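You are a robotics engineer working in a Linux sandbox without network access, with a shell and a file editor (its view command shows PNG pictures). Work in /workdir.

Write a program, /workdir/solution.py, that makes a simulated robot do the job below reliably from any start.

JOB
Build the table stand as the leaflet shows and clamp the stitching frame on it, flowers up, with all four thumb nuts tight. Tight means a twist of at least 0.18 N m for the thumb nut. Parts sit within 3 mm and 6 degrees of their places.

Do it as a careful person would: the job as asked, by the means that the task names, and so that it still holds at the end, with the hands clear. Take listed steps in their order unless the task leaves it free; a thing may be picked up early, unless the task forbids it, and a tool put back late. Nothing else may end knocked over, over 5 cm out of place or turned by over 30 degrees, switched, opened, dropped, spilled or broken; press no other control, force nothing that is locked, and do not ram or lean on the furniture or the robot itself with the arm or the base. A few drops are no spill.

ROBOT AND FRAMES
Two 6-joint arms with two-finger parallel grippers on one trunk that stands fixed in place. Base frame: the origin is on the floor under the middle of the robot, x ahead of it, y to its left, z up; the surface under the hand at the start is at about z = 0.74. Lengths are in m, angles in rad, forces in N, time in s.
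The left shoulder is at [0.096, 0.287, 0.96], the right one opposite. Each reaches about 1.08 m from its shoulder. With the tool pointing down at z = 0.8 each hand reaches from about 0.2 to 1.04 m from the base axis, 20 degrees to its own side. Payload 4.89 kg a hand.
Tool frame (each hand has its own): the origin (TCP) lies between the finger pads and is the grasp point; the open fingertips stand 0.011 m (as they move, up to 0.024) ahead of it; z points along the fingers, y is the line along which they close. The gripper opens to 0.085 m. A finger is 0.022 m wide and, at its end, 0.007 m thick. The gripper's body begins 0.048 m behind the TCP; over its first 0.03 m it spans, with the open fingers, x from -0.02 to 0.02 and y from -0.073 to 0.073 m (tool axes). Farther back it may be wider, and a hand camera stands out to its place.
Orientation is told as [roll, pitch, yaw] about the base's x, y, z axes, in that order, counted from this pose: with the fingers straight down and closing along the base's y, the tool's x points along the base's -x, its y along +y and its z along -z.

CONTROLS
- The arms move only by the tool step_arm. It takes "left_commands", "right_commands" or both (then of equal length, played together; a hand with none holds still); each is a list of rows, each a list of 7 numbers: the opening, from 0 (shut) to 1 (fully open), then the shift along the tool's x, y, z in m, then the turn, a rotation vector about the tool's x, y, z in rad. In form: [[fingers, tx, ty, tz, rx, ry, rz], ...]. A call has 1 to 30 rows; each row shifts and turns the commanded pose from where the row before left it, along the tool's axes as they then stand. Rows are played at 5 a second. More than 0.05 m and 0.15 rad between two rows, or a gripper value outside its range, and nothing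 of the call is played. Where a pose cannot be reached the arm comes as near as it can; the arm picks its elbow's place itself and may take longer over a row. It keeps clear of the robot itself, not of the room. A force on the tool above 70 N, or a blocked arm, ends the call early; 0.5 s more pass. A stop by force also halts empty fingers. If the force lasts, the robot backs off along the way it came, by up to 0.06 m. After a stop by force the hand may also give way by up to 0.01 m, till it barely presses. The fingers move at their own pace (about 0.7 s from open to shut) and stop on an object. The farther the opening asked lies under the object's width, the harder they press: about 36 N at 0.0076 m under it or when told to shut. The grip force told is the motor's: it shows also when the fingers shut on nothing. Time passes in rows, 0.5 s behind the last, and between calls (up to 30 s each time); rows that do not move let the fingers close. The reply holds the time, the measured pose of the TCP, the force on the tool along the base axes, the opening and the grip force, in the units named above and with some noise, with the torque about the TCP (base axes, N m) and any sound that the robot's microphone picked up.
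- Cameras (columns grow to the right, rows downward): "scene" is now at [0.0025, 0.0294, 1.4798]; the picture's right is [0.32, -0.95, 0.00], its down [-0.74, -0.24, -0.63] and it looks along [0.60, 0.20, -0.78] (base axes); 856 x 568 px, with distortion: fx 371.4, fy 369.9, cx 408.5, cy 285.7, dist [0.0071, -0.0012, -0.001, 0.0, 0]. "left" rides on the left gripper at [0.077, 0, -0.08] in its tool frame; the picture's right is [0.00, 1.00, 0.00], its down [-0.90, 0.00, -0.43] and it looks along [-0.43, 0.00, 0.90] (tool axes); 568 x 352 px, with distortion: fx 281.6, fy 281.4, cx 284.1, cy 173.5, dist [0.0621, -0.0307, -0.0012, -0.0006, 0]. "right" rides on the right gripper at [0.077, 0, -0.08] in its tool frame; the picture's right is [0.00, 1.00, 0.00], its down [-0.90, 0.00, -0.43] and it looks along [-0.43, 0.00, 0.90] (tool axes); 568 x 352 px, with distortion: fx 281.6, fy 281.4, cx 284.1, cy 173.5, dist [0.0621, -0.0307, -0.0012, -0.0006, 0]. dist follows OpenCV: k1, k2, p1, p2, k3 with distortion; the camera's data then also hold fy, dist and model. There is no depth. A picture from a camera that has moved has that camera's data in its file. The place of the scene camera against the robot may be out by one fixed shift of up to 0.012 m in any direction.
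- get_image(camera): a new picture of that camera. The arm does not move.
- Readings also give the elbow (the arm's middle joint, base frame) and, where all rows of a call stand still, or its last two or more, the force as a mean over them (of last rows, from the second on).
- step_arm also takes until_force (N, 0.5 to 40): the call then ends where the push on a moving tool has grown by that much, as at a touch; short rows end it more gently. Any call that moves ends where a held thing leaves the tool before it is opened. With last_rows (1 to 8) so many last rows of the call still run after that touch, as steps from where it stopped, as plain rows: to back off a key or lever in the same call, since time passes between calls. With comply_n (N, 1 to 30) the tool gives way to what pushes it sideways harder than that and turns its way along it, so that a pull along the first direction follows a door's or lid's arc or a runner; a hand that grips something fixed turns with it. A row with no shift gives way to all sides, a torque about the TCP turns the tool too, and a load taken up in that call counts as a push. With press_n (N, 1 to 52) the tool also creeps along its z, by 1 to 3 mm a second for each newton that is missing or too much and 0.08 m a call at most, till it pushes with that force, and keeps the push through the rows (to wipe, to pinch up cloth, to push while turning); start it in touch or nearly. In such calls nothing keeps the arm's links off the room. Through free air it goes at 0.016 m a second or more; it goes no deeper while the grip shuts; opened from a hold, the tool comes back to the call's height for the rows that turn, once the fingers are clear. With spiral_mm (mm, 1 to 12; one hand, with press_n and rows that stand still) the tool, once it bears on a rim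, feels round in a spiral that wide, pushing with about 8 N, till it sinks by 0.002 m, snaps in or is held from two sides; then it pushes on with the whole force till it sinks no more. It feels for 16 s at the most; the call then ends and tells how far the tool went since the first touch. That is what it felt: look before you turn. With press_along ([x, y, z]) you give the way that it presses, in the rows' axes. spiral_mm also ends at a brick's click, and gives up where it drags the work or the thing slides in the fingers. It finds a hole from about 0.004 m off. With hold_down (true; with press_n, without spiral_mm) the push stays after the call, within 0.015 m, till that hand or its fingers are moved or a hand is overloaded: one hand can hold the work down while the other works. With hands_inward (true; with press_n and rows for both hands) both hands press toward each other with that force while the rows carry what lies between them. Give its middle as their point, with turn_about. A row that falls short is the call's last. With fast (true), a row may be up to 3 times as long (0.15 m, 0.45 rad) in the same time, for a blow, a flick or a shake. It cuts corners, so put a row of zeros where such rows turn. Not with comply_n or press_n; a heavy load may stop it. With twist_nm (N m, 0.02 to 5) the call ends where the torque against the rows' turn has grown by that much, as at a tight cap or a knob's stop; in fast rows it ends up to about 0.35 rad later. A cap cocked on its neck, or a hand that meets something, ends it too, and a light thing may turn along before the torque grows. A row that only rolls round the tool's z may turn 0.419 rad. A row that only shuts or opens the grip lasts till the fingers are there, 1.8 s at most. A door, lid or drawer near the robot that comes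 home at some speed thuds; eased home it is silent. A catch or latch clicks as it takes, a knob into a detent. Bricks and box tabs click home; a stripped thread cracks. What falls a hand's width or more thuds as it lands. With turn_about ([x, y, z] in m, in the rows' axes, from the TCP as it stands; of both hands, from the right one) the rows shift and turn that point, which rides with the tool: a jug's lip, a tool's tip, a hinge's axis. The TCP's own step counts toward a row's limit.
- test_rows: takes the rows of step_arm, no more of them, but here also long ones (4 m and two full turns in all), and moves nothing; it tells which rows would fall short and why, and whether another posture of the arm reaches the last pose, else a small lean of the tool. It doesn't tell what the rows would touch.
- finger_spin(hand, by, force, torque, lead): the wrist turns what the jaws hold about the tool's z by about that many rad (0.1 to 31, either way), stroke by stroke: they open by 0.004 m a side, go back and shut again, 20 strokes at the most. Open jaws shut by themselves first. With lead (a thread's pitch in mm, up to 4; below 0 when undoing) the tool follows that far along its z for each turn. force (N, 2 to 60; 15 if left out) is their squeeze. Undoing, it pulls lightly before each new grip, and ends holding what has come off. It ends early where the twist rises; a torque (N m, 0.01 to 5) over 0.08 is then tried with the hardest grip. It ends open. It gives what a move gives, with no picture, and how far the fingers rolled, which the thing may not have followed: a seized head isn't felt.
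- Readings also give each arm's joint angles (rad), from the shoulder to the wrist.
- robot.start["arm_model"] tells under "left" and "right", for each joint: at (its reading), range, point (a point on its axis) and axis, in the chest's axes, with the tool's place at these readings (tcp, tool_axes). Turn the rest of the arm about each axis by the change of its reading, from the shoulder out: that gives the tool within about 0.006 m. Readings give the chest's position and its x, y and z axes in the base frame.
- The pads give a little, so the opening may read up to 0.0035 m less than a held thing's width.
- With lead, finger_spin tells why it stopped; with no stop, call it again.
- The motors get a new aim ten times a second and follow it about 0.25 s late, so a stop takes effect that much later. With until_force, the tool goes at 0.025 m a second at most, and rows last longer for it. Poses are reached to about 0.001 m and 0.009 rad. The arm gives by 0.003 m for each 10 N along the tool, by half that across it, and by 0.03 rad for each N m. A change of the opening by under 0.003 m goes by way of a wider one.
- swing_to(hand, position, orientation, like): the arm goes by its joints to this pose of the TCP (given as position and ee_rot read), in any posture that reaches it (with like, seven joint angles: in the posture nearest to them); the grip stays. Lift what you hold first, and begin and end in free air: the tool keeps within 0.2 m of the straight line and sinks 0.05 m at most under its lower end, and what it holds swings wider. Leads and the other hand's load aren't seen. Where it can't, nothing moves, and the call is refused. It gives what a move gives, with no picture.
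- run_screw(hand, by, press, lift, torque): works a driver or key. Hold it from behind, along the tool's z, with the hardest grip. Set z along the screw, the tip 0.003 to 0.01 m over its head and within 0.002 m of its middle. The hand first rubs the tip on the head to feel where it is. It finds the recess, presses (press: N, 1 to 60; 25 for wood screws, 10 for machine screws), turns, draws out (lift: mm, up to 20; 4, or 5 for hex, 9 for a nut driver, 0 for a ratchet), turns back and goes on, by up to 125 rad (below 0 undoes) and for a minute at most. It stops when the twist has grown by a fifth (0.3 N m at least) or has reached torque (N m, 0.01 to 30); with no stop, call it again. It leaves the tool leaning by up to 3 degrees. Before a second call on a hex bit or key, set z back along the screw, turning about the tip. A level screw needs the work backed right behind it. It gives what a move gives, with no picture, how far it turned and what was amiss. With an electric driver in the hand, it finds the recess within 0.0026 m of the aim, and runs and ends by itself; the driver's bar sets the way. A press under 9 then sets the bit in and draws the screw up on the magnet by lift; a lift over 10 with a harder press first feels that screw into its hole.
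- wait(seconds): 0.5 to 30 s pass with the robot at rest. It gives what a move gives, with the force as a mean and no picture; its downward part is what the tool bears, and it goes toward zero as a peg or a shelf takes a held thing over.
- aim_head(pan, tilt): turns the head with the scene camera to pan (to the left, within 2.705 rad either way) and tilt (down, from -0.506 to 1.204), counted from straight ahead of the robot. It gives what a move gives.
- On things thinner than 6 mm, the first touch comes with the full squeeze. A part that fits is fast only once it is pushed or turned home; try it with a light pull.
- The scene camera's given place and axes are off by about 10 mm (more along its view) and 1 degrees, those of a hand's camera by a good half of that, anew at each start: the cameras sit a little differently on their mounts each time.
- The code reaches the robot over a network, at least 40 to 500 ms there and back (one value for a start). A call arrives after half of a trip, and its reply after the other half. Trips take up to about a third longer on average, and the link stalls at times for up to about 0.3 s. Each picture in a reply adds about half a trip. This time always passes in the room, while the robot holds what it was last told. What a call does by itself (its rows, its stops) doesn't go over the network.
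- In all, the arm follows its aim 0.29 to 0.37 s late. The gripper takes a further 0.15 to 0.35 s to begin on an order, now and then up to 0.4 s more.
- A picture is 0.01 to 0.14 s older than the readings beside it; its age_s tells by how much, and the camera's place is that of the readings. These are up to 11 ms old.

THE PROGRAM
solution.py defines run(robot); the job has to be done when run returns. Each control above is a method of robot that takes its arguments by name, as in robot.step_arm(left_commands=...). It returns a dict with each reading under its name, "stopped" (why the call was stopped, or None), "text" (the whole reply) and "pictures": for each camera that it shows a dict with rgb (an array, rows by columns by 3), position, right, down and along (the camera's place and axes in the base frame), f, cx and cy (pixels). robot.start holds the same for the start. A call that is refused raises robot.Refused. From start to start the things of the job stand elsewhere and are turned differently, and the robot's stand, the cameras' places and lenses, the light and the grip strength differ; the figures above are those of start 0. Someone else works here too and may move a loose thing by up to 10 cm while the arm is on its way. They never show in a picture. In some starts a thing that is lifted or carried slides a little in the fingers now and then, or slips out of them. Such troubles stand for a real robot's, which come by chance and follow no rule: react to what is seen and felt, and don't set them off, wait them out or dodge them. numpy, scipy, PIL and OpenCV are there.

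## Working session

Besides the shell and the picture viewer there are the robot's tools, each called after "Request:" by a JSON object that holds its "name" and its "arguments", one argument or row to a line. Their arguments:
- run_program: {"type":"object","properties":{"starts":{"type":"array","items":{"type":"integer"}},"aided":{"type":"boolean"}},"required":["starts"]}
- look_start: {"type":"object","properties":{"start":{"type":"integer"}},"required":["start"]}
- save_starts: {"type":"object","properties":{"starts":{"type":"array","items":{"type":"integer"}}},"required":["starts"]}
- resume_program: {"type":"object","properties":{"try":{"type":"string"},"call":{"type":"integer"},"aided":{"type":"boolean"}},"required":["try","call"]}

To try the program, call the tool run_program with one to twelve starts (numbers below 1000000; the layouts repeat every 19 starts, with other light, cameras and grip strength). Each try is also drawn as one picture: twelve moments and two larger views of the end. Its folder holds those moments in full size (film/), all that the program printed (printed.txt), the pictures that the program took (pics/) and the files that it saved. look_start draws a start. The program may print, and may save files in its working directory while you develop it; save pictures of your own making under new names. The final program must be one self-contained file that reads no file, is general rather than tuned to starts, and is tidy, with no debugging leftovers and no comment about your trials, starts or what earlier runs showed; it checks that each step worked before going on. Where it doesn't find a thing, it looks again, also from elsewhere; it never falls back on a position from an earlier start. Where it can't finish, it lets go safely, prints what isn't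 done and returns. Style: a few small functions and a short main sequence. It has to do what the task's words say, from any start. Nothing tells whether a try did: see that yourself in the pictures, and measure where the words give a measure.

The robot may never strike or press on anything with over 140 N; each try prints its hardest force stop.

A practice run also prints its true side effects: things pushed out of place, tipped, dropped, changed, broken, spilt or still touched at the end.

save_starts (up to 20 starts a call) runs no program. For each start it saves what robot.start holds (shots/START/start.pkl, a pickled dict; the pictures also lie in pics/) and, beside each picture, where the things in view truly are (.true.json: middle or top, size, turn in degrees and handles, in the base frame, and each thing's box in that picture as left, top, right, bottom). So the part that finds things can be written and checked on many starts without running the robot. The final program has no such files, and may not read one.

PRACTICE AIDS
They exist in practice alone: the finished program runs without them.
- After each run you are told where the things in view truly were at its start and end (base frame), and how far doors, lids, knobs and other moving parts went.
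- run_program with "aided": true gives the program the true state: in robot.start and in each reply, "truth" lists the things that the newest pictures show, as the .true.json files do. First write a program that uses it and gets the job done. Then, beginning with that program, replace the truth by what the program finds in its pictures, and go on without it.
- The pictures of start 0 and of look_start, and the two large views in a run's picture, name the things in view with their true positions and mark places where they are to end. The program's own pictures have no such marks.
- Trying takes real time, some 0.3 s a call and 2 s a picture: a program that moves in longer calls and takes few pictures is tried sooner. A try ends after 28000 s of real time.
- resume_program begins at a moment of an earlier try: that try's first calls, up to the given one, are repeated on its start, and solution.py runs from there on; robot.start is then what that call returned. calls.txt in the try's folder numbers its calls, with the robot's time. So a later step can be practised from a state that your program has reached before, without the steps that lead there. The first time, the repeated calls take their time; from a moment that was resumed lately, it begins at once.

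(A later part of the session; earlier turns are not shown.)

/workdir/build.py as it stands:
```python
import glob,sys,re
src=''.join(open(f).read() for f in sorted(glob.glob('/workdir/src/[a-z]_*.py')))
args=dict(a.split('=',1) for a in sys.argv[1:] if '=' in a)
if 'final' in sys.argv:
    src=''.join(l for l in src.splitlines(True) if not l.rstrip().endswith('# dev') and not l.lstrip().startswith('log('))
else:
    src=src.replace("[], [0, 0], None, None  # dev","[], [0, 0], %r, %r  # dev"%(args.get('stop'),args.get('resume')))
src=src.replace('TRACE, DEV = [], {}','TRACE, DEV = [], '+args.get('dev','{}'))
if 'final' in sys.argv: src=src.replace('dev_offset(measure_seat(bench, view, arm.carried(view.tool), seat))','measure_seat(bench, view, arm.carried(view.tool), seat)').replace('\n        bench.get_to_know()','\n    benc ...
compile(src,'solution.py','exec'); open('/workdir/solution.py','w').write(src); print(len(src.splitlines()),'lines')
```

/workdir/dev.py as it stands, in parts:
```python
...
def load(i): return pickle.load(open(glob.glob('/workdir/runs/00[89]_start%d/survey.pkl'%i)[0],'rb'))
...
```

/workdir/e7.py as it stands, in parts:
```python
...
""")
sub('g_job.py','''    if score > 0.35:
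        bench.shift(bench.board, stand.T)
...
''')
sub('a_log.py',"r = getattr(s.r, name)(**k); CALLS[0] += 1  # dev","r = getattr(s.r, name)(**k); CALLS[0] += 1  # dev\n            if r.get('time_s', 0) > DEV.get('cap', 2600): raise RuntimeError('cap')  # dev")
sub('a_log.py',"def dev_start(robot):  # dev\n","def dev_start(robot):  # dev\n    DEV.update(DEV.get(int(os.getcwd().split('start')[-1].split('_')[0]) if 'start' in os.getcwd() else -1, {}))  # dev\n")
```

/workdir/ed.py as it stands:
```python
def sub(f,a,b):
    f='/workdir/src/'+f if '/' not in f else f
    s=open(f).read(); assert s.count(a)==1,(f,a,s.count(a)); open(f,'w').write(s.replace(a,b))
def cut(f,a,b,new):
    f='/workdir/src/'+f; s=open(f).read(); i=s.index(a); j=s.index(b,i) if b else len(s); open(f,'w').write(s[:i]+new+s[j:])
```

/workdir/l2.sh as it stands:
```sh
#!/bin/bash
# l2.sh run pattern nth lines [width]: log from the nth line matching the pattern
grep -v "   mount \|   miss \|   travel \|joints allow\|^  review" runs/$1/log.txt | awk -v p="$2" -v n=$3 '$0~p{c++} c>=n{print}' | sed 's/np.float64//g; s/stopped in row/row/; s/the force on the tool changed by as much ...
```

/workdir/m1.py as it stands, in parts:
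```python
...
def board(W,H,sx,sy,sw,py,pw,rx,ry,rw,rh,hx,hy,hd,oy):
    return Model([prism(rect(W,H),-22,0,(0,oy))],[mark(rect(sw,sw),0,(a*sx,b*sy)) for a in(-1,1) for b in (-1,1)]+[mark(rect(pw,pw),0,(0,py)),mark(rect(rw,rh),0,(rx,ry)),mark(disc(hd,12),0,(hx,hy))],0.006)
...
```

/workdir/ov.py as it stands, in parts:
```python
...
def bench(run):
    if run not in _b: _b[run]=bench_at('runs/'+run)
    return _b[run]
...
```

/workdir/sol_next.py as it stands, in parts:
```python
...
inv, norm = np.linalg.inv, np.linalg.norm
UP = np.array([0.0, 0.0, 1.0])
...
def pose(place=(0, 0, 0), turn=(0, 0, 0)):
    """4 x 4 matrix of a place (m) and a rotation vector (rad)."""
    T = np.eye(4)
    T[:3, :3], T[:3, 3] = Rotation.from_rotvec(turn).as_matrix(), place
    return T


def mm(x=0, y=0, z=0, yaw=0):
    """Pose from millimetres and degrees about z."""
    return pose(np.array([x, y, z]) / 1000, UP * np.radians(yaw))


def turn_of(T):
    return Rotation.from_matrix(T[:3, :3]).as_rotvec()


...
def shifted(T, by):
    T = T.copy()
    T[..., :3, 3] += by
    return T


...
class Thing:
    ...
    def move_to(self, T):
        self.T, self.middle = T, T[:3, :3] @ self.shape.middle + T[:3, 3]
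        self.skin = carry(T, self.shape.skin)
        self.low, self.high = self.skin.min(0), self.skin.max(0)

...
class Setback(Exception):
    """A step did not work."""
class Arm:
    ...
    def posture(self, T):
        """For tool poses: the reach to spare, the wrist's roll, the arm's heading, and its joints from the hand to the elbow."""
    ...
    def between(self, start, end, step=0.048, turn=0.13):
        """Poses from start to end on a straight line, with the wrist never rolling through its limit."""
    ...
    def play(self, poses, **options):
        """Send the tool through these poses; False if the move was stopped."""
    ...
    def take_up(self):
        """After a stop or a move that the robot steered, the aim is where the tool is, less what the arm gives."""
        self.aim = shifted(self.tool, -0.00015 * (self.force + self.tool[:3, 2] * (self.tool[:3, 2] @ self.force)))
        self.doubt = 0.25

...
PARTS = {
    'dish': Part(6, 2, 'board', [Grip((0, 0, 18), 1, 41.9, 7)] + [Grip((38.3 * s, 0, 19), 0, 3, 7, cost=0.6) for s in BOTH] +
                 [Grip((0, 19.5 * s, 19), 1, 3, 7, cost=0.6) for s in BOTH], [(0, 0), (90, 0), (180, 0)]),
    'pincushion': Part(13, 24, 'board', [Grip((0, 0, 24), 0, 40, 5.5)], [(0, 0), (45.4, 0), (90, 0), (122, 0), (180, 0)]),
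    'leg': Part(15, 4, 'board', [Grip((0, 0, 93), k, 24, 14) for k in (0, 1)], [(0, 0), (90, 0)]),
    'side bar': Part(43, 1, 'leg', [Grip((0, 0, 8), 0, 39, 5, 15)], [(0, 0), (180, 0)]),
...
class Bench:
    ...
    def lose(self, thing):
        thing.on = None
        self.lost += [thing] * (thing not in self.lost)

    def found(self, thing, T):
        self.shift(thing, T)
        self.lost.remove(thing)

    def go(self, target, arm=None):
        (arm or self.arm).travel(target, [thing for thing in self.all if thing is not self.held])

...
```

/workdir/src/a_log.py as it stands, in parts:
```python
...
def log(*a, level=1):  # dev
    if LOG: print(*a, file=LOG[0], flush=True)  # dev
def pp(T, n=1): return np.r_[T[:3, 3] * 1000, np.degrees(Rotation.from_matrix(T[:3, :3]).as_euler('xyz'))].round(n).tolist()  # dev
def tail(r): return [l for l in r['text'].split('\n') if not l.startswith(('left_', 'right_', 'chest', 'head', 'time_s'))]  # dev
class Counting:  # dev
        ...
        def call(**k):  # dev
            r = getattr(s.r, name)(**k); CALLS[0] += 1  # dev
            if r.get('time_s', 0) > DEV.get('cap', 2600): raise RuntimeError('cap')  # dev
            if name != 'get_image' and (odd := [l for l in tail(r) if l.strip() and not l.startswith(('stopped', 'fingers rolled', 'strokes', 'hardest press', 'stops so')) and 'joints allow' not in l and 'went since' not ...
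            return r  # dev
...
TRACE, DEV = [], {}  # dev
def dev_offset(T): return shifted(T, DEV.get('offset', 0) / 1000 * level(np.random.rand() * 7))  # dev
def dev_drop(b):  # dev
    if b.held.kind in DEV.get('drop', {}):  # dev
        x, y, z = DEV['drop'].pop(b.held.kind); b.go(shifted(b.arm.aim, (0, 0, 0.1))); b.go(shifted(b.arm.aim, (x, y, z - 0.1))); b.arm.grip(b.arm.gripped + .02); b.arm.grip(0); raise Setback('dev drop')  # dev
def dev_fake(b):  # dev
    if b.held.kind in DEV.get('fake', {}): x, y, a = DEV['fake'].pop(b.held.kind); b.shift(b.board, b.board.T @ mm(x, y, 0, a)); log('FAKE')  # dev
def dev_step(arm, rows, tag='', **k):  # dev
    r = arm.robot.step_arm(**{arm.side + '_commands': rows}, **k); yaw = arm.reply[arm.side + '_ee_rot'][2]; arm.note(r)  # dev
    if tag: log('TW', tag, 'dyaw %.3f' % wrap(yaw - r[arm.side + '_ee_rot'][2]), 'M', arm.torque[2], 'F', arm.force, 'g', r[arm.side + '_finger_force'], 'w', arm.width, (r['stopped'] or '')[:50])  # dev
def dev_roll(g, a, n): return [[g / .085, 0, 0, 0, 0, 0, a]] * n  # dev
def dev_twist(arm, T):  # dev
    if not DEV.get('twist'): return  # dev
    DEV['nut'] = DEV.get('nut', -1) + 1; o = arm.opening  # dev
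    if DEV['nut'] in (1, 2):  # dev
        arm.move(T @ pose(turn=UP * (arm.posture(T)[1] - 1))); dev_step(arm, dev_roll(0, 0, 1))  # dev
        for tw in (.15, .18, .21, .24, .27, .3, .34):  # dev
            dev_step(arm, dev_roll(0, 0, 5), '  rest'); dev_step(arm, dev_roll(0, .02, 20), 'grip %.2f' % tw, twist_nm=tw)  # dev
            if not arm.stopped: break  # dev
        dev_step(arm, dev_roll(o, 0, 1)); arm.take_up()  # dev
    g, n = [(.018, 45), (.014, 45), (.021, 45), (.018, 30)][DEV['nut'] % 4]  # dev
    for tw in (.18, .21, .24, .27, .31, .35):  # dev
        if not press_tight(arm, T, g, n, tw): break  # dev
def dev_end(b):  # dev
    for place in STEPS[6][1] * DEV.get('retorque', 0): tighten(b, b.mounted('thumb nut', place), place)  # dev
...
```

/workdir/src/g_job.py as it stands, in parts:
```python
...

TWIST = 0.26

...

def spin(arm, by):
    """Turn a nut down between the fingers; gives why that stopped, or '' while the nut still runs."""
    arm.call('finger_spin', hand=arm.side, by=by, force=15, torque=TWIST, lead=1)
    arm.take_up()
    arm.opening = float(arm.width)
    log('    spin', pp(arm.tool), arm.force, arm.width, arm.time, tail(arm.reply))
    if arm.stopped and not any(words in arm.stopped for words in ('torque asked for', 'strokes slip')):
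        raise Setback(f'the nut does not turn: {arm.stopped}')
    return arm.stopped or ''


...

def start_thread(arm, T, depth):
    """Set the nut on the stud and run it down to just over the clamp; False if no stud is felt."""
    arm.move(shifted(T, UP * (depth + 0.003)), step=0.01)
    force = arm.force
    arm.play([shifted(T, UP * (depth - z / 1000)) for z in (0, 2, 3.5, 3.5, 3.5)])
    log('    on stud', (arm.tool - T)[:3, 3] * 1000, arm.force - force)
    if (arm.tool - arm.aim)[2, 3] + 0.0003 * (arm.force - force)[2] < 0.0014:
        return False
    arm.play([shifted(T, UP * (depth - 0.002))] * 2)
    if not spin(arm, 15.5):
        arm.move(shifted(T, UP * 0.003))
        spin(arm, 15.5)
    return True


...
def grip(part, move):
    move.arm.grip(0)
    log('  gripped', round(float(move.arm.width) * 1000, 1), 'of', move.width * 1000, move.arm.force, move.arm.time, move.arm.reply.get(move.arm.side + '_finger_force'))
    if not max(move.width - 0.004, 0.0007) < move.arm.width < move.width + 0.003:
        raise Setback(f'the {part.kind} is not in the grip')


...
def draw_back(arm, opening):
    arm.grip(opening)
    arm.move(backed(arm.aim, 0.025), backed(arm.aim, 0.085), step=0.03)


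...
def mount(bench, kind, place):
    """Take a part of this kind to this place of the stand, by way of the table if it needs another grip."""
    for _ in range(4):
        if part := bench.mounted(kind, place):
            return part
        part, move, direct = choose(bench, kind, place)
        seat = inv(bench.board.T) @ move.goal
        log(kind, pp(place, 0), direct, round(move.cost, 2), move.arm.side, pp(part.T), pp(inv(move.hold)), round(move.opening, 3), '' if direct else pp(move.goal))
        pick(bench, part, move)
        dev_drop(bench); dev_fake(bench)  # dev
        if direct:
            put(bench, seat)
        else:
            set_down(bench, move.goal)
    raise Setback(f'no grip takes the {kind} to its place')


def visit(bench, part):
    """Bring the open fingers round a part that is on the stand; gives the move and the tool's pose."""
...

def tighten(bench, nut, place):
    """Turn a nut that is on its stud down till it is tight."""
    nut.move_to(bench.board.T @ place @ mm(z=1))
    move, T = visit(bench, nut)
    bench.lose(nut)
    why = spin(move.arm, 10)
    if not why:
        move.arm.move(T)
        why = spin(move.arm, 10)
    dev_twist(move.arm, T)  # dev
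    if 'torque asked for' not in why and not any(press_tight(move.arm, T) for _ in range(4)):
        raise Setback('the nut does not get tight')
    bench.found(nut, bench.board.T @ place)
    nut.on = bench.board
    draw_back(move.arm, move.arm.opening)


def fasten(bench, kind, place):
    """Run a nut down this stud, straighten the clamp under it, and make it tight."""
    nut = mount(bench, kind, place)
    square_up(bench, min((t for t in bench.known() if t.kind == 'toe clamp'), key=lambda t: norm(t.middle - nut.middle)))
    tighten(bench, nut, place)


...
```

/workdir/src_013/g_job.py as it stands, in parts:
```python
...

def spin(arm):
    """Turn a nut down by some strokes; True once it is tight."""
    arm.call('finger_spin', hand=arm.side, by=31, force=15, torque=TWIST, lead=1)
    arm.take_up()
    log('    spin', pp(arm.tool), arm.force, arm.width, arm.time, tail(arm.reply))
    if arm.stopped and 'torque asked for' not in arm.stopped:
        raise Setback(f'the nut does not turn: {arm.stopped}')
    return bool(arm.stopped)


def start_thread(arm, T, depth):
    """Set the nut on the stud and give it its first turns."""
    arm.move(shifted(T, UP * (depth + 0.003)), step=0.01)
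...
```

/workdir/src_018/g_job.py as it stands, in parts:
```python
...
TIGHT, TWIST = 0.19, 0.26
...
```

```bash
cd /workdir && cat > e.py <<'E'
from ed import *
cut('g_job.py','def spin(arm, by):','def start_thread(','''def spin(arm):
    """Run a loose nut two and a half turns down; False if it stops before that."""
    arm.call('finger_spin', hand=arm.side, by=15.5, force=15, torque=TWIST, lead=1)
    arm.take_up()
    arm.opening = float(arm.width)
    log('    spin', pp(arm.tool), arm.force, arm.width, arm.time, tail(arm.reply))
    if 'nothing' in (arm.stopped or ''):
        raise Setback('the thumb nut has left the fingers')
    return not arm.stopped


''')
sub('g_job.py','''    if not spin(arm, 15.5):
        arm.move(shifted(T, UP * 0.003))
        spin(arm, 15.5)
''','''    if spin(arm):
        arm.move(shifted(T, UP * 0.003))
        spin(arm)
''')
cut('g_job.py','def tighten(','def fasten(','''def twist(nut, move, T, torque):
    """Turn the nut by up to half a turn with the hardest grip; True if it resists with this torque."""
    arm = move.arm
    arm.move(T @ pose(turn=UP * (arm.posture(T)[1] - 1.5)))
    grip(nut, move)
    before = arm.tool  # dev
    arm.play([arm.aim @ pose(turn=UP * angle) for angle in np.linspace(0.1, 3, 30)], twist_nm=torque)
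    resists = 'torque grew' in (arm.stopped or '')
    log('TW', torque, resists, 'by %.2f' % turn_of(inv(before) @ arm.tool)[2], arm.force, arm.torque[2])
    arm.grip(move.width + 0.01)
    return resists


def tighten(bench, nut, place):
    """Turn a nut that is on its stud down till it is tight, then a little more if the grip is strong enough."""
    nut.move_to(bench.board.T @ place @ mm(z=1))
    move, T = visit(bench, nut)
    bench.lose(nut)
    if not any(twist(nut, move, T, TIGHT) for _ in range(8)):
        raise Setback('the nut does not get tight')
    twist(nut, move, T, TWIST)
    dev_twist(move.arm, T)  # dev
    bench.found(nut, bench.board.T @ place)
    nut.on = bench.board
    draw_back(move.arm, move.arm.opening)


''')
sub('g_job.py','TWIST = 0.26','TIGHT, TWIST = 0.19, 0.27')
cut('a_log.py','def dev_twist(','def dev_end','''def dev_twist(arm, T):  # dev
    if not DEV.get('twist'): return  # dev
    arm.move(T @ pose(turn=UP * (arm.posture(T)[1] - 1))); o = arm.opening; dev_step(arm, dev_roll(0, 0, 1))  # dev
    for tw in (.15, .18, .21, .24, .27, .3, .34, .38):  # dev
        dev_step(arm, dev_roll(0, 0, 5)); m = arm.torque[2]; dev_step(arm, dev_roll(0, .02, 22), 'probe %.2f from %.2f' % (tw, m), twist_nm=tw)  # dev
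        if not arm.stopped: break  # dev
    dev_step(arm, dev_roll(o, 0, 1)); arm.take_up()  # dev
''')
E
python e.py
python tab.py 022 1200 | cut -c1-1200;  grep -B7 -A3 "SETBACK the toe clamp is not in" runs/022_start2/log.txt runs/020_start48/log.txt | grep -v "miss\|mount" | cut -c1-220;  grep -B9 -A12 "SETBACK" runs/022_start47/log.txt | grep -v "miss\|mount" | cut -c1-220
```

```text
== 022_start2
 | dishL I56. | pincL.... | legL. | legL. | legL. | legL. | barL. | barL. | framL I72[0,0,2,-1,0,0]. | clamL. P54 | clamL !<the toe clamp is not in the grip> | clamL S85[-2,0,0,0,0,2] I80[0,0,2,0,0,0]. P56 | clamL. P58 | clamL. P49 | nutL I68[-2,0,4,0,0,0]oooo | nutLooo | nutLooo | nutLoooo | postL. | cardL S68[-3,-1,0,0,0,0]. P77[-1,1,0,0,0,3] P74[1,-1,0,0,0,-3] P50 P72[-1,0,-2,0,0,0] P56 P57 P51 P36
== 022_start44
 | dishL. | pincR. | legL.. | legL. | legL. | legL S76[-4,1,0,0,0,0]. | barL. | barL. | framL. | clamL. | clamL... P57 | clamL st73(0.9). | clamL. | nutLooo | nutLooo | nutLooo | nutLooo | postL. | cardL. P80[-1,0,0,0,0,3] P78[0,-1,0,0,0,-4] P60[-2,0,0,0,0,0] P70[-1,1,-2,-2,0,0]
== 022_start47
 | dishL !<the left arm was stopped: stopped in row> | dishL. | pincL. | legL S79[-1,0,0,0,0,3]. | legL S69[1,-1,0,0,0,3]. | legL I56. | legL S75[1,-1,0,0,0,3]. | barL. | barL. | framL. | clamL. P58 | clamL. | clamL. | clamL. P58 | nutLoo st62(1.2)o | nutL st78(1.7)ooo | nutLooo | nutLooo | postL. | cardL I71[-2,0,0,0,0,0]. P45[2,2,0,0,0,-2] P57
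== 022_start48
 | dishL. | pincR... | legL. | legL I15[1,0,0,0,0,19] !<the leg slipped out> | legL. | legR S77[2,0,0,0,0,0]. | legL. | barL. | barL !<the side bar slipped out> | barL I81[-1,0,3,0,3,0]. | framL. P82[-2,0,0,0,0,0] | clamL st66(1.0)... P55 | clamL. | clamL. | clamL. P55 | nutLoo st66(1.1)oo | nutL st79(1.5)ooo | nutLoooo !<the left arm was stopped: stopped in row>o | nutLoooo | postL. | cardL I45. P58[2,-1,0,0,0,0] P52 P48[-2,-2,0,0,0,-1] P74[-1,1,-2,0,0,-1] P35
== 022_start52
 | dishL. | pincR.. | legL. | legL. | legL. | legL. | barL. | barL I81[0,0,2,0,2,0]. | framL. | clamL. P57 | clamL. P59 | clamL. | clamL. P54 | nutLoooo | nutLoooo | nutLooo | nutLoooo | postL. | cardL S78[-2,-2,0,0,0,0]. P58 P56 P56
runs/022_start2/log.txt-   travel left 0.903 spare 0.11
runs/022_start2/log.txt-      pic 51 call 195
runs/022_start2/log.txt-  seen 0.85 [0.5, 0.8, 0.0, 0.0, 0.0, 0.4]
runs/022_start2/log.txt-  gripped 0.0 of 24.0 [-0.5  0.5 -0.7] 454.7 17.0
runs/022_start2/log.txt:SETBACK the toe clamp is not in the grip
runs/022_start2/log.txt-   travel left 0.853 spare 0.084
--
runs/020_start48/log.txt-   travel left 0.923 spare 0.093
runs/020_start48/log.txt-      pic 58 call 221
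runs/020_start48/log.txt-  seen 0.82 [-0.1, 0.5, 0.0, 0.0, 0.0, -0.2]
runs/020_start48/log.txt-  gripped 0.0 of 24.0 [-0.4  0.4 -0.2] 520.6 17.0
runs/020_start48/log.txt:SETBACK the toe clamp is not in the grip
runs/020_start48/log.txt-   travel left 0.854 spare 0.25
dish [-40.0, -112.0, 16.0, 0.0, 0.0, 0.0] True 0.7 left [581.2, 7.5, 738.8, 0.0, 0.0, 86.6] [0.0, 38.3, 36.4, 180.0, 0.0, 90.0] 0.021 
   travel right 0.971 spare 0.063
   travel left 0.85 spare 0.177
      pic 21 call 45
  seen 0.81 [-0.0, -0.7, 0.0, 0.0, 0.0, -0.2]
   stopped stopped in row 3 (left hand): the force on the tool changed by as much as was asked; the commanded p [ 0.5 -0.2  1.6] [580.8, -29.3, 787.3, 180.0, -0.1, 176.5] 0.0216
SETBACK the left arm was stopped: stopped in row 3 (left hand): the force on the tool changed by as much as was asked; the commanded pose now lies on the row'
   travel left 0.892 spare 0.187
      pic 22 call 51
   travel left 0.97 spare 0.187
      pic 23 call 53
   travel left 0.96 spare 0.132
```

```bash
cd /workdir && ./l2.sh 022_start47 '^dish' 1 16 200; echo; ./l2.sh 022_start48 '^leg' 2 30 220; echo; ./l2.sh 022_start48 '^side bar' 2 14 220; for s in 2 44 47 48 52; do grep "placed" runs/022_start$s/log.txt | tail -22 | awk '{printf "%s ", ($3 ~ /^[0-9]/) ? substr($2,1,4) $3 : substr($3,1,4) $4}'; echo; done
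```

```text
dish [-40, -112, 16, 0, 0, 0] True 0.7 left [581.2, 7.5, 738.8, 0, 0, 86.6] [0, 38.3, 36.4, 180, 0, 90] 0.021 
<p21 c45>  seen 0.81 [-0, -0.7, 0, 0, 0, -0.2]
   stopped row 3 (left hand): UF p [ 0.5 -0.2  1.6] [580.8, -29.3, 787.3, 180, -0.1, 176.5] 0.0216
SETBACK the left arm was stopped: row 3 (left hand): UF pose now lies on the row'
<p22 c51><p23 c53><p24 c55><p25 c57>  search dish 2 [(0.79, [570, -21, 739, 0, 0, 86])]
dish [-40, -112, 16, 0, 0, 0] True 0.53 left [570.1, -21.1, 738.8, 0, 0, 86.2] [-0, 0, 33.4, 180, 0, 180] 0.051 
<p26 c59>  seen 0.77 [-0.1, 0.4, 0, 0, 0, -0.3]
  gripped 42.0 of 41.9 [-0.5  0.5  0.7] 168.2 24.0
<p27 c64>  stand 0.85 101 [0.7, 0.27, 0, 0, 0, -0.03]
  in hand 0.68 [-0.1, 0.5, -0, -0, -0, -0.1] of 0.68 0.68 0.68
  seat 0.86 142 [0, 0.04, -0, 0, 0, -0.01]
    peck 0 [-0.49, 0.21, 0.9, 0.17, -0.15, 0] F [0.2 0.2 0.1] M [-0.03  0.   -0.01] 181.6
    lower [-0.4, 0.42, 0.2, -0, -0.04, 0] [ 0.2 -2.6  3.4] [-0.01  0.08 -0.07] 183.1 False
    borne True 0.19985719233450716
<p28 c70>  placed dish 0.79 [-0.6, -0.1, 0, 0, 0, 0] of 0.79 0.8
==== call 70 cpu 44 real 175

leg [-115, 97, 7, 0, 0, 0] True 0.01 left [696.5, -67.1, 744.6, 0, 0, -89.9] [0, -0, 103.1, 180, 0, 0] 0.042 
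<p30 c93>  seen 0.79 [-0.8, 0, 0, 0, 0, 1.9]
  gripped 23.8 of 24.0 [ 0.3 -0.3  0.4] 221.5 20.5
<p31 c98>  stand 0.73 117 [0.21, 0.04, 0, 0, 0, -0.06]
  in hand 0.15 [1.4, 0.1, -0, -0, 0, 19.1] of 0.15
  seat 0.77 175 [0.01, -0.03, 0, 0, 0, 0.01]
   stopped row 3 (left hand): the held thing left the tool; the commanded pose is now the measured o [ 0.1  0.3 -0.1] [767.9, 319.6, 903.8, -179.7, -0.3, -178.6] 0.0002
SETBACK the leg slipped out
<p32 c104><p33 c106><p34 c108><p35 c110>  recall leg leg rack 0.73 [0.1, -13.6, 0.6, 9, 0, 0.3]
  recall leg board 0.19 [3, -4.2, 2.4, -3.9, -2.8, -6]
  search leg 2 [(0.77, [731, 293, 773, 90, 0, -117])]
leg [-115, 97, 7, 0, 0, 0] True 0.09 left [696.8, -132.6, 744.6, 0, 0, -90.1] [0, -0, 103.1, 180, 0, 0] 0.042 
<p36 c112>  seen 0.81 [-0.3, -0.1, 0, 0, 0, 1.2]
  gripped 23.9 of 24.0 [-0.4 -0.8 -0.1] 266.8 20.2
<p37 c117>  stand 0.88 115 [-0.03, 0.07, 0, 0, 0, -0.08]
  in hand 0.67 [1.1, 0.2, -0, -0, 0, 0] of 0.67
  tip 0.51 62 [-0.1   0.06  0.  ]
  seat 0.88 174 [0, -0.03, 0, 0, 0, 0.02]
   stopped row 19 (left hand): UF  [-0.5 -0.2  0. ] [770.2, 320.2, 866.1, -179.8, -0.4, -178.7] 0.0239
    slide 2.3 [-1.5 -0.4  0.8] True 279.6
    peck 0 [0, 1.26, 9.54, -0.48, -0.07, -0.03] F [ 0.4 -2.9 -0.9] M [-0.26  0.01  0.01] 283.7
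    lower [-0.19, 0.61, 0.24, -0.25, -0.06, -0.03] [ 0.  -2.3  4.5] [-0.17  0.13 -0.01] 285.6 False
    borne True 0.23744312238282994
<p38 c126>  placed leg 0.76 [-0.3, -0.5, 0, 0, 0, 0.6] of 0.76 0.76
==== call 126 cpu 41 real 236
leg [115, -97, 7, 0, 0, 0] True 0.1 right [696.7, -199.1, 744.6, 0, 0, -90.1] [-0, 0, 103.1, 180, 0, 180] 0.042 
<p39 c129>  seen 0.77 [1.9, 0.1, 0, 0, 0, -0.5]
  gripped 24.2 of 24.0 [ 0.4 -0.7  0. ] 304.1 20.9
<p40 c134>  stand 0.69 373 [0.27, -0.6, 0, 0, 0, 0.06]
  in hand 0.66 [-0.2, 0.2, 0, 0.1, 0, -0] of 0.66

side bar [-120, 0, 112, 0, 0, 180] True 0.25 left [754.8, 590.4, 739.6, 0, 0, -128.4] [-15, 0, 25.8, 180, 0, 90] 0.057 
<p48 c179>  seen 0.89 [1, -0.1, 0, 0, 0, 0.2]
  gripped 39.1 of 39.0 [0.  0.  0.8] 431.8 20.3
   stopped row 9 (left hand): the held thing left the tool; the commanded pose is now the measured o [-1.3 -0.3  0.9] [735.4, 503.1, 864.3, -179.8, 0.1, -79.7] 0.0001
SETBACK the side bar slipped out
<p49 c189><p50 c191><p51 c193><p52 c195>  recall side bar board 0.16 [-2.6, 6, 32, 2.9, -5.1, -6.6]
  search side bar 2 [(0.87, [759, 572, 740, 0, 0, -133])]
side bar [-120, 0, 112, 0, 0, 180] True 0.25 left [758.6, 571.9, 739.6, 0, 0, -133.3] [-15, 0, 25.8, 180, 0, 90] 0.057 
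<p53 c197>  seen 0.89 [0.5, -0, 0, 0, 0, -0]
  gripped 39.3 of 39.0 [-0.4  0.   1. ] 477.8 21.0
<p54 c202>  stand 0.78 259 [0.03, -0, 0, 0, 0, 0.01]
  in hand 0.81 [-1.3, 0.2, 3.4, -0, 2.8, -0.1] of 0.66 0.69 0.81
  seat 0.0 0 [0, -0, 0, 0, 0, 0]
    peck 0 [0.28, -0.65, 36.9, 0.12, 0.13, -0.1] F [-0.3  0.5 -0.1] M [-0.04  0.02  0.03] 489.1
nut0.68 post0.73 card0.73 leg0.77 leg0.79 leg0.74 post0.77 card0.67 fram0.76 bar0.87 bar0.68 dish0.5 pinc0.83 clam0.72 clam0.56 clam0.57 clam0.51 nut0.71 nut0.36 nut0.64 nut0.68 nut0.76 
nut0.63 nut0.68 post0.86 card0.79 leg0.89 leg0.8 leg0.78 post0.81 card0.72 fram0.81 bar0.76 bar0.67 dish0.6 pinc0.85 clam0.76 clam0.7 clam0.64 clam0.62 nut0.81 nut0.74 nut0.71 nut0.7 
nut0.69 nut0.74 post0.88 card0.76 leg0.88 leg0.84 leg0.85 post0.82 card0.71 fram0.82 bar0.61 bar0.77 dish0.45 pinc0.84 clam0.71 clam0.57 clam0.76 clam0.74 nut0.78 nut0.67 nut0.64 nut0.72 
nut0.72 post0.86 card0.66 leg0.83 leg0.8 leg0.8 post0.71 card0.75 fram0.84 bar0.77 bar0.74 dish0.58 pinc0.85 clam0.52 clam0.48 clam0.74 clam0.63 nut0.78 nut0.69 nut0.35 nut0.76 nut0.71 
nut0.69 nut0.72 post0.85 card0.76 leg0.88 leg0.83 leg0.76 post0.8 card0.76 fram0.82 bar0.58 bar0.8 dish0.63 pinc0.85 clam0.67 clam0.56 clam0.56 clam0.76 nut0.76 nut0.69 nut0.68 nut0.69 
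```

```bash
cd /workdir && for f in runs/01[238]_start*/log.txt runs/02[02]_start*/log.txt; do n=$(grep -c "  gripped" $f); s=$(grep "SETBACK" $f | sed 's/SETBACK the //; s/: stopped in.*//' | cut -c1-30 | uniq -c | awk '{$1=$1};1' | tr '\n' ';' | cut -c1-200); echo "${f:5:11} $n $s"; done; grep -h -B1 "SETBACK.*slipped out" runs/0*/log.txt | grep stopped | sed -E 's/; the commanded.* o //' | cut -c1-170
```

```text
012_start0/ 21 1 thumb nut is not in the grip 6;
012_start13 2 1 pincushion does not go in 309.;1 pincushion does not go in 460.;1 pincushion does not go in 610.;4 pincushion is not seen in the;
012_start3/ 19 1 thumb nut is not in the grip 1;1 card is not where it was 1319.;1 SETBACK no card can be taken 1;1 card is not where it was 1470.;4 SETBACK no card can be taken 1;
012_start5/ 18 1 stand is not where it was 550.;1 stand is not where it was 578.;1 nut did not take 921.1;7 SETBACK no thumb nut can be ta;
012_start7/ 17 1 nut did not take 816.8;7 SETBACK no thumb nut can be ta;
012_start8/ 19 1 right arm was stopped;1 chart post does not go in 1527;1 card is not where it was 1615.;1 SETBACK no card can be taken 1;1 card is not where it was 1731.;1 SETBACK no card can be taken 1;1 card is n
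013_start1/ 24 
013_start11 23 
013_start13 26 6 left arm was stopped;
013_start14 23 
013_start16 24 1 side bar slipped out;
013_start18 23 
013_start19 24 1 toe clamp does not sit in its;1 toe clamp is not in the grip;
013_start2/ 16 1 side bar slipped out;6 nut does not turn: it turns to;
013_start23 6 1 SETBACK dev drop;6 SETBACK no leg can be taken;
013_start25 7 1 SETBACK dev drop;1 leg slipped out;1 leg does not go in;1 leg is not where it was;6 SETBACK no leg can be taken;
013_start26 24 1 toe clamp is not in the grip;
013_start28 3 1 SETBACK dev drop;1 pincushion is not where it was;4 SETBACK no pincushion can be t;
018_start2/ 18 3 nut does not get tight;
018_start39 24 1 right arm was stopped;
018_start42 23 1 left arm was stopped;
018_start44 23 
018_start47 23 
018_start48 17 1 left arm was stopped;2 nut does not get tight;
018_start49 8 1 side bar does not sit in its p;5 SETBACK no side bar can be tak;
018_start50 25 1 left arm was stopped;2 side bar slipped out;
018_start51 2 1 leg is not where it was;5 SETBACK no leg can be taken;
018_start52 18 3 nut does not get tight;
018_start53 23 
018_start55 23 
020_start2/ 16 1 thumb nut slipped out;
020_start39 16 1 right arm was stopped;
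020_start48 16 1 toe clamp is not in the grip;
020_start51 16 2 toe clamp is not where it was;
020_start52 15 
022_start2/ 24 1 toe clamp is not in the grip;
022_start44 23 
022_start47 23 1 left arm was stopped;
022_start48 26 1 leg slipped out;1 side bar slipped out;1 left arm was stopped;
022_start52 23 
   stopped stopped in row 7 (left hand): the held thing left the tool[ 0.9 -0.2 -0.3] [864.0, 509.3, 973.8, -179.8, -0.1, 50.7] 0.0002
   stopped stopped in row 9 (left hand): the held thing left the tool[ 0.2 -0.4 -0.2] [598.7, 452.2, 920.4, -179.9, -0.3, 58.3] 0.0
   stopped stopped in row 5 (left hand): the force on the tool changed by as much as was asked; the commanded p [-0.6  0.   0.1] [678.8, 94.8, 882.6, -179.9, 0.0, -179.9]
   stopped stopped in row 8 (left hand): the held thing left the tool[ 1.2  0.7 -1.6] [827.3, 522.9, 900.8, 179.8, 0.4, -13.5] 0.0
   stopped stopped in row 5 (left hand): the held thing left the tool[-0.2  0.2  0.1] [847.4, 561.1, 795.2, 179.7, -0.1, 4.9] 0.0
   stopped stopped in row 5 (left hand): the held thing left the tool[-0.5  0.6 -0.1] [332.5, -88.3, 798.8, -179.9, 0.3, -91.0] 0.0
   stopped stopped in row 3 (left hand): the held thing left the tool[ 0.1  0.3 -0.1] [767.9, 319.6, 903.8, -179.7, -0.3, -178.6] 0.0002
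   stopped stopped in row 9 (left hand): the held thing left the tool[-1.3 -0.3  0.9] [735.4, 503.1, 864.3, -179.8, 0.1, -79.7] 0.0001
```

```bash
cd /workdir && cat > e.py <<'E'
from ed import *
cut('a_log.py','def dev_drop(b)','def dev_fake','''def dev_drop(b, seat):  # dev
    if b.held.kind in DEV.get('drop', {}):  # dev
        f, a = DEV['drop'].pop(b.held.kind), b.arm; end = shifted(b.board.T @ seat @ inv(a.load.T), UP * (PARTS[b.held.kind].depth / 1000 + .06)); move = a.move  # dev
        def part(*targets):  # dev
            poses = [a.aim]  # dev
            for t in targets: poses += a.between(poses[-1], t, .03)  # dev
            a.play(poses[1:max(2, int(len(poses) * f))])  # dev
        a.move = part; b.go(end); del a.move; log('DROP', b.held.kind, pp(a.tool)); a.grip(min(a.gripped + .012, .085)); a.grip(0); raise Setback('dev drop')  # dev
''')
sub('g_job.py','dev_drop(bench);','dev_drop(bench, seat);')
E
python e.py; python build.py "dev={'cap':2700,2:{'twist':1},48:{'twist':1},52:{'twist':1,'drop':{'chart post':.2}},100:{'drop':{'leg':.3,'frame':.5,'chart post':.5}},101:{'drop':{'dish':.5,'side bar':.75,'thumb nut':.8}},102:{'drop':{'pincushion':.4,'toe clamp':.8,'chart post':.35}},103:{'drop':{'leg':.65,'toe clamp':.5,'frame':.25}},104:{'drop':{'dish':.85,'side bar':.55,'thumb nut':.55}},105:{'drop':{'pincushion':.8,'frame':.75,'chart post':.8}},106:{'drop':{'leg':.1,'side bar':1,'toe clamp':1}},107:{'drop':{'leg':1,'thumb nut':1,'chart post':.1}},108:{'twist':1,'drop':{'frame':1,'card':.3}}}"; python t18.py 0 0 2>&1 | tail -3
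```

```text
1624 lines
stop the nut does not get tight
['thumb nut', 'thumb nut', 'thumb nut', 'thumb nut', 'chart post', 'card'] 55.09312105178833
```

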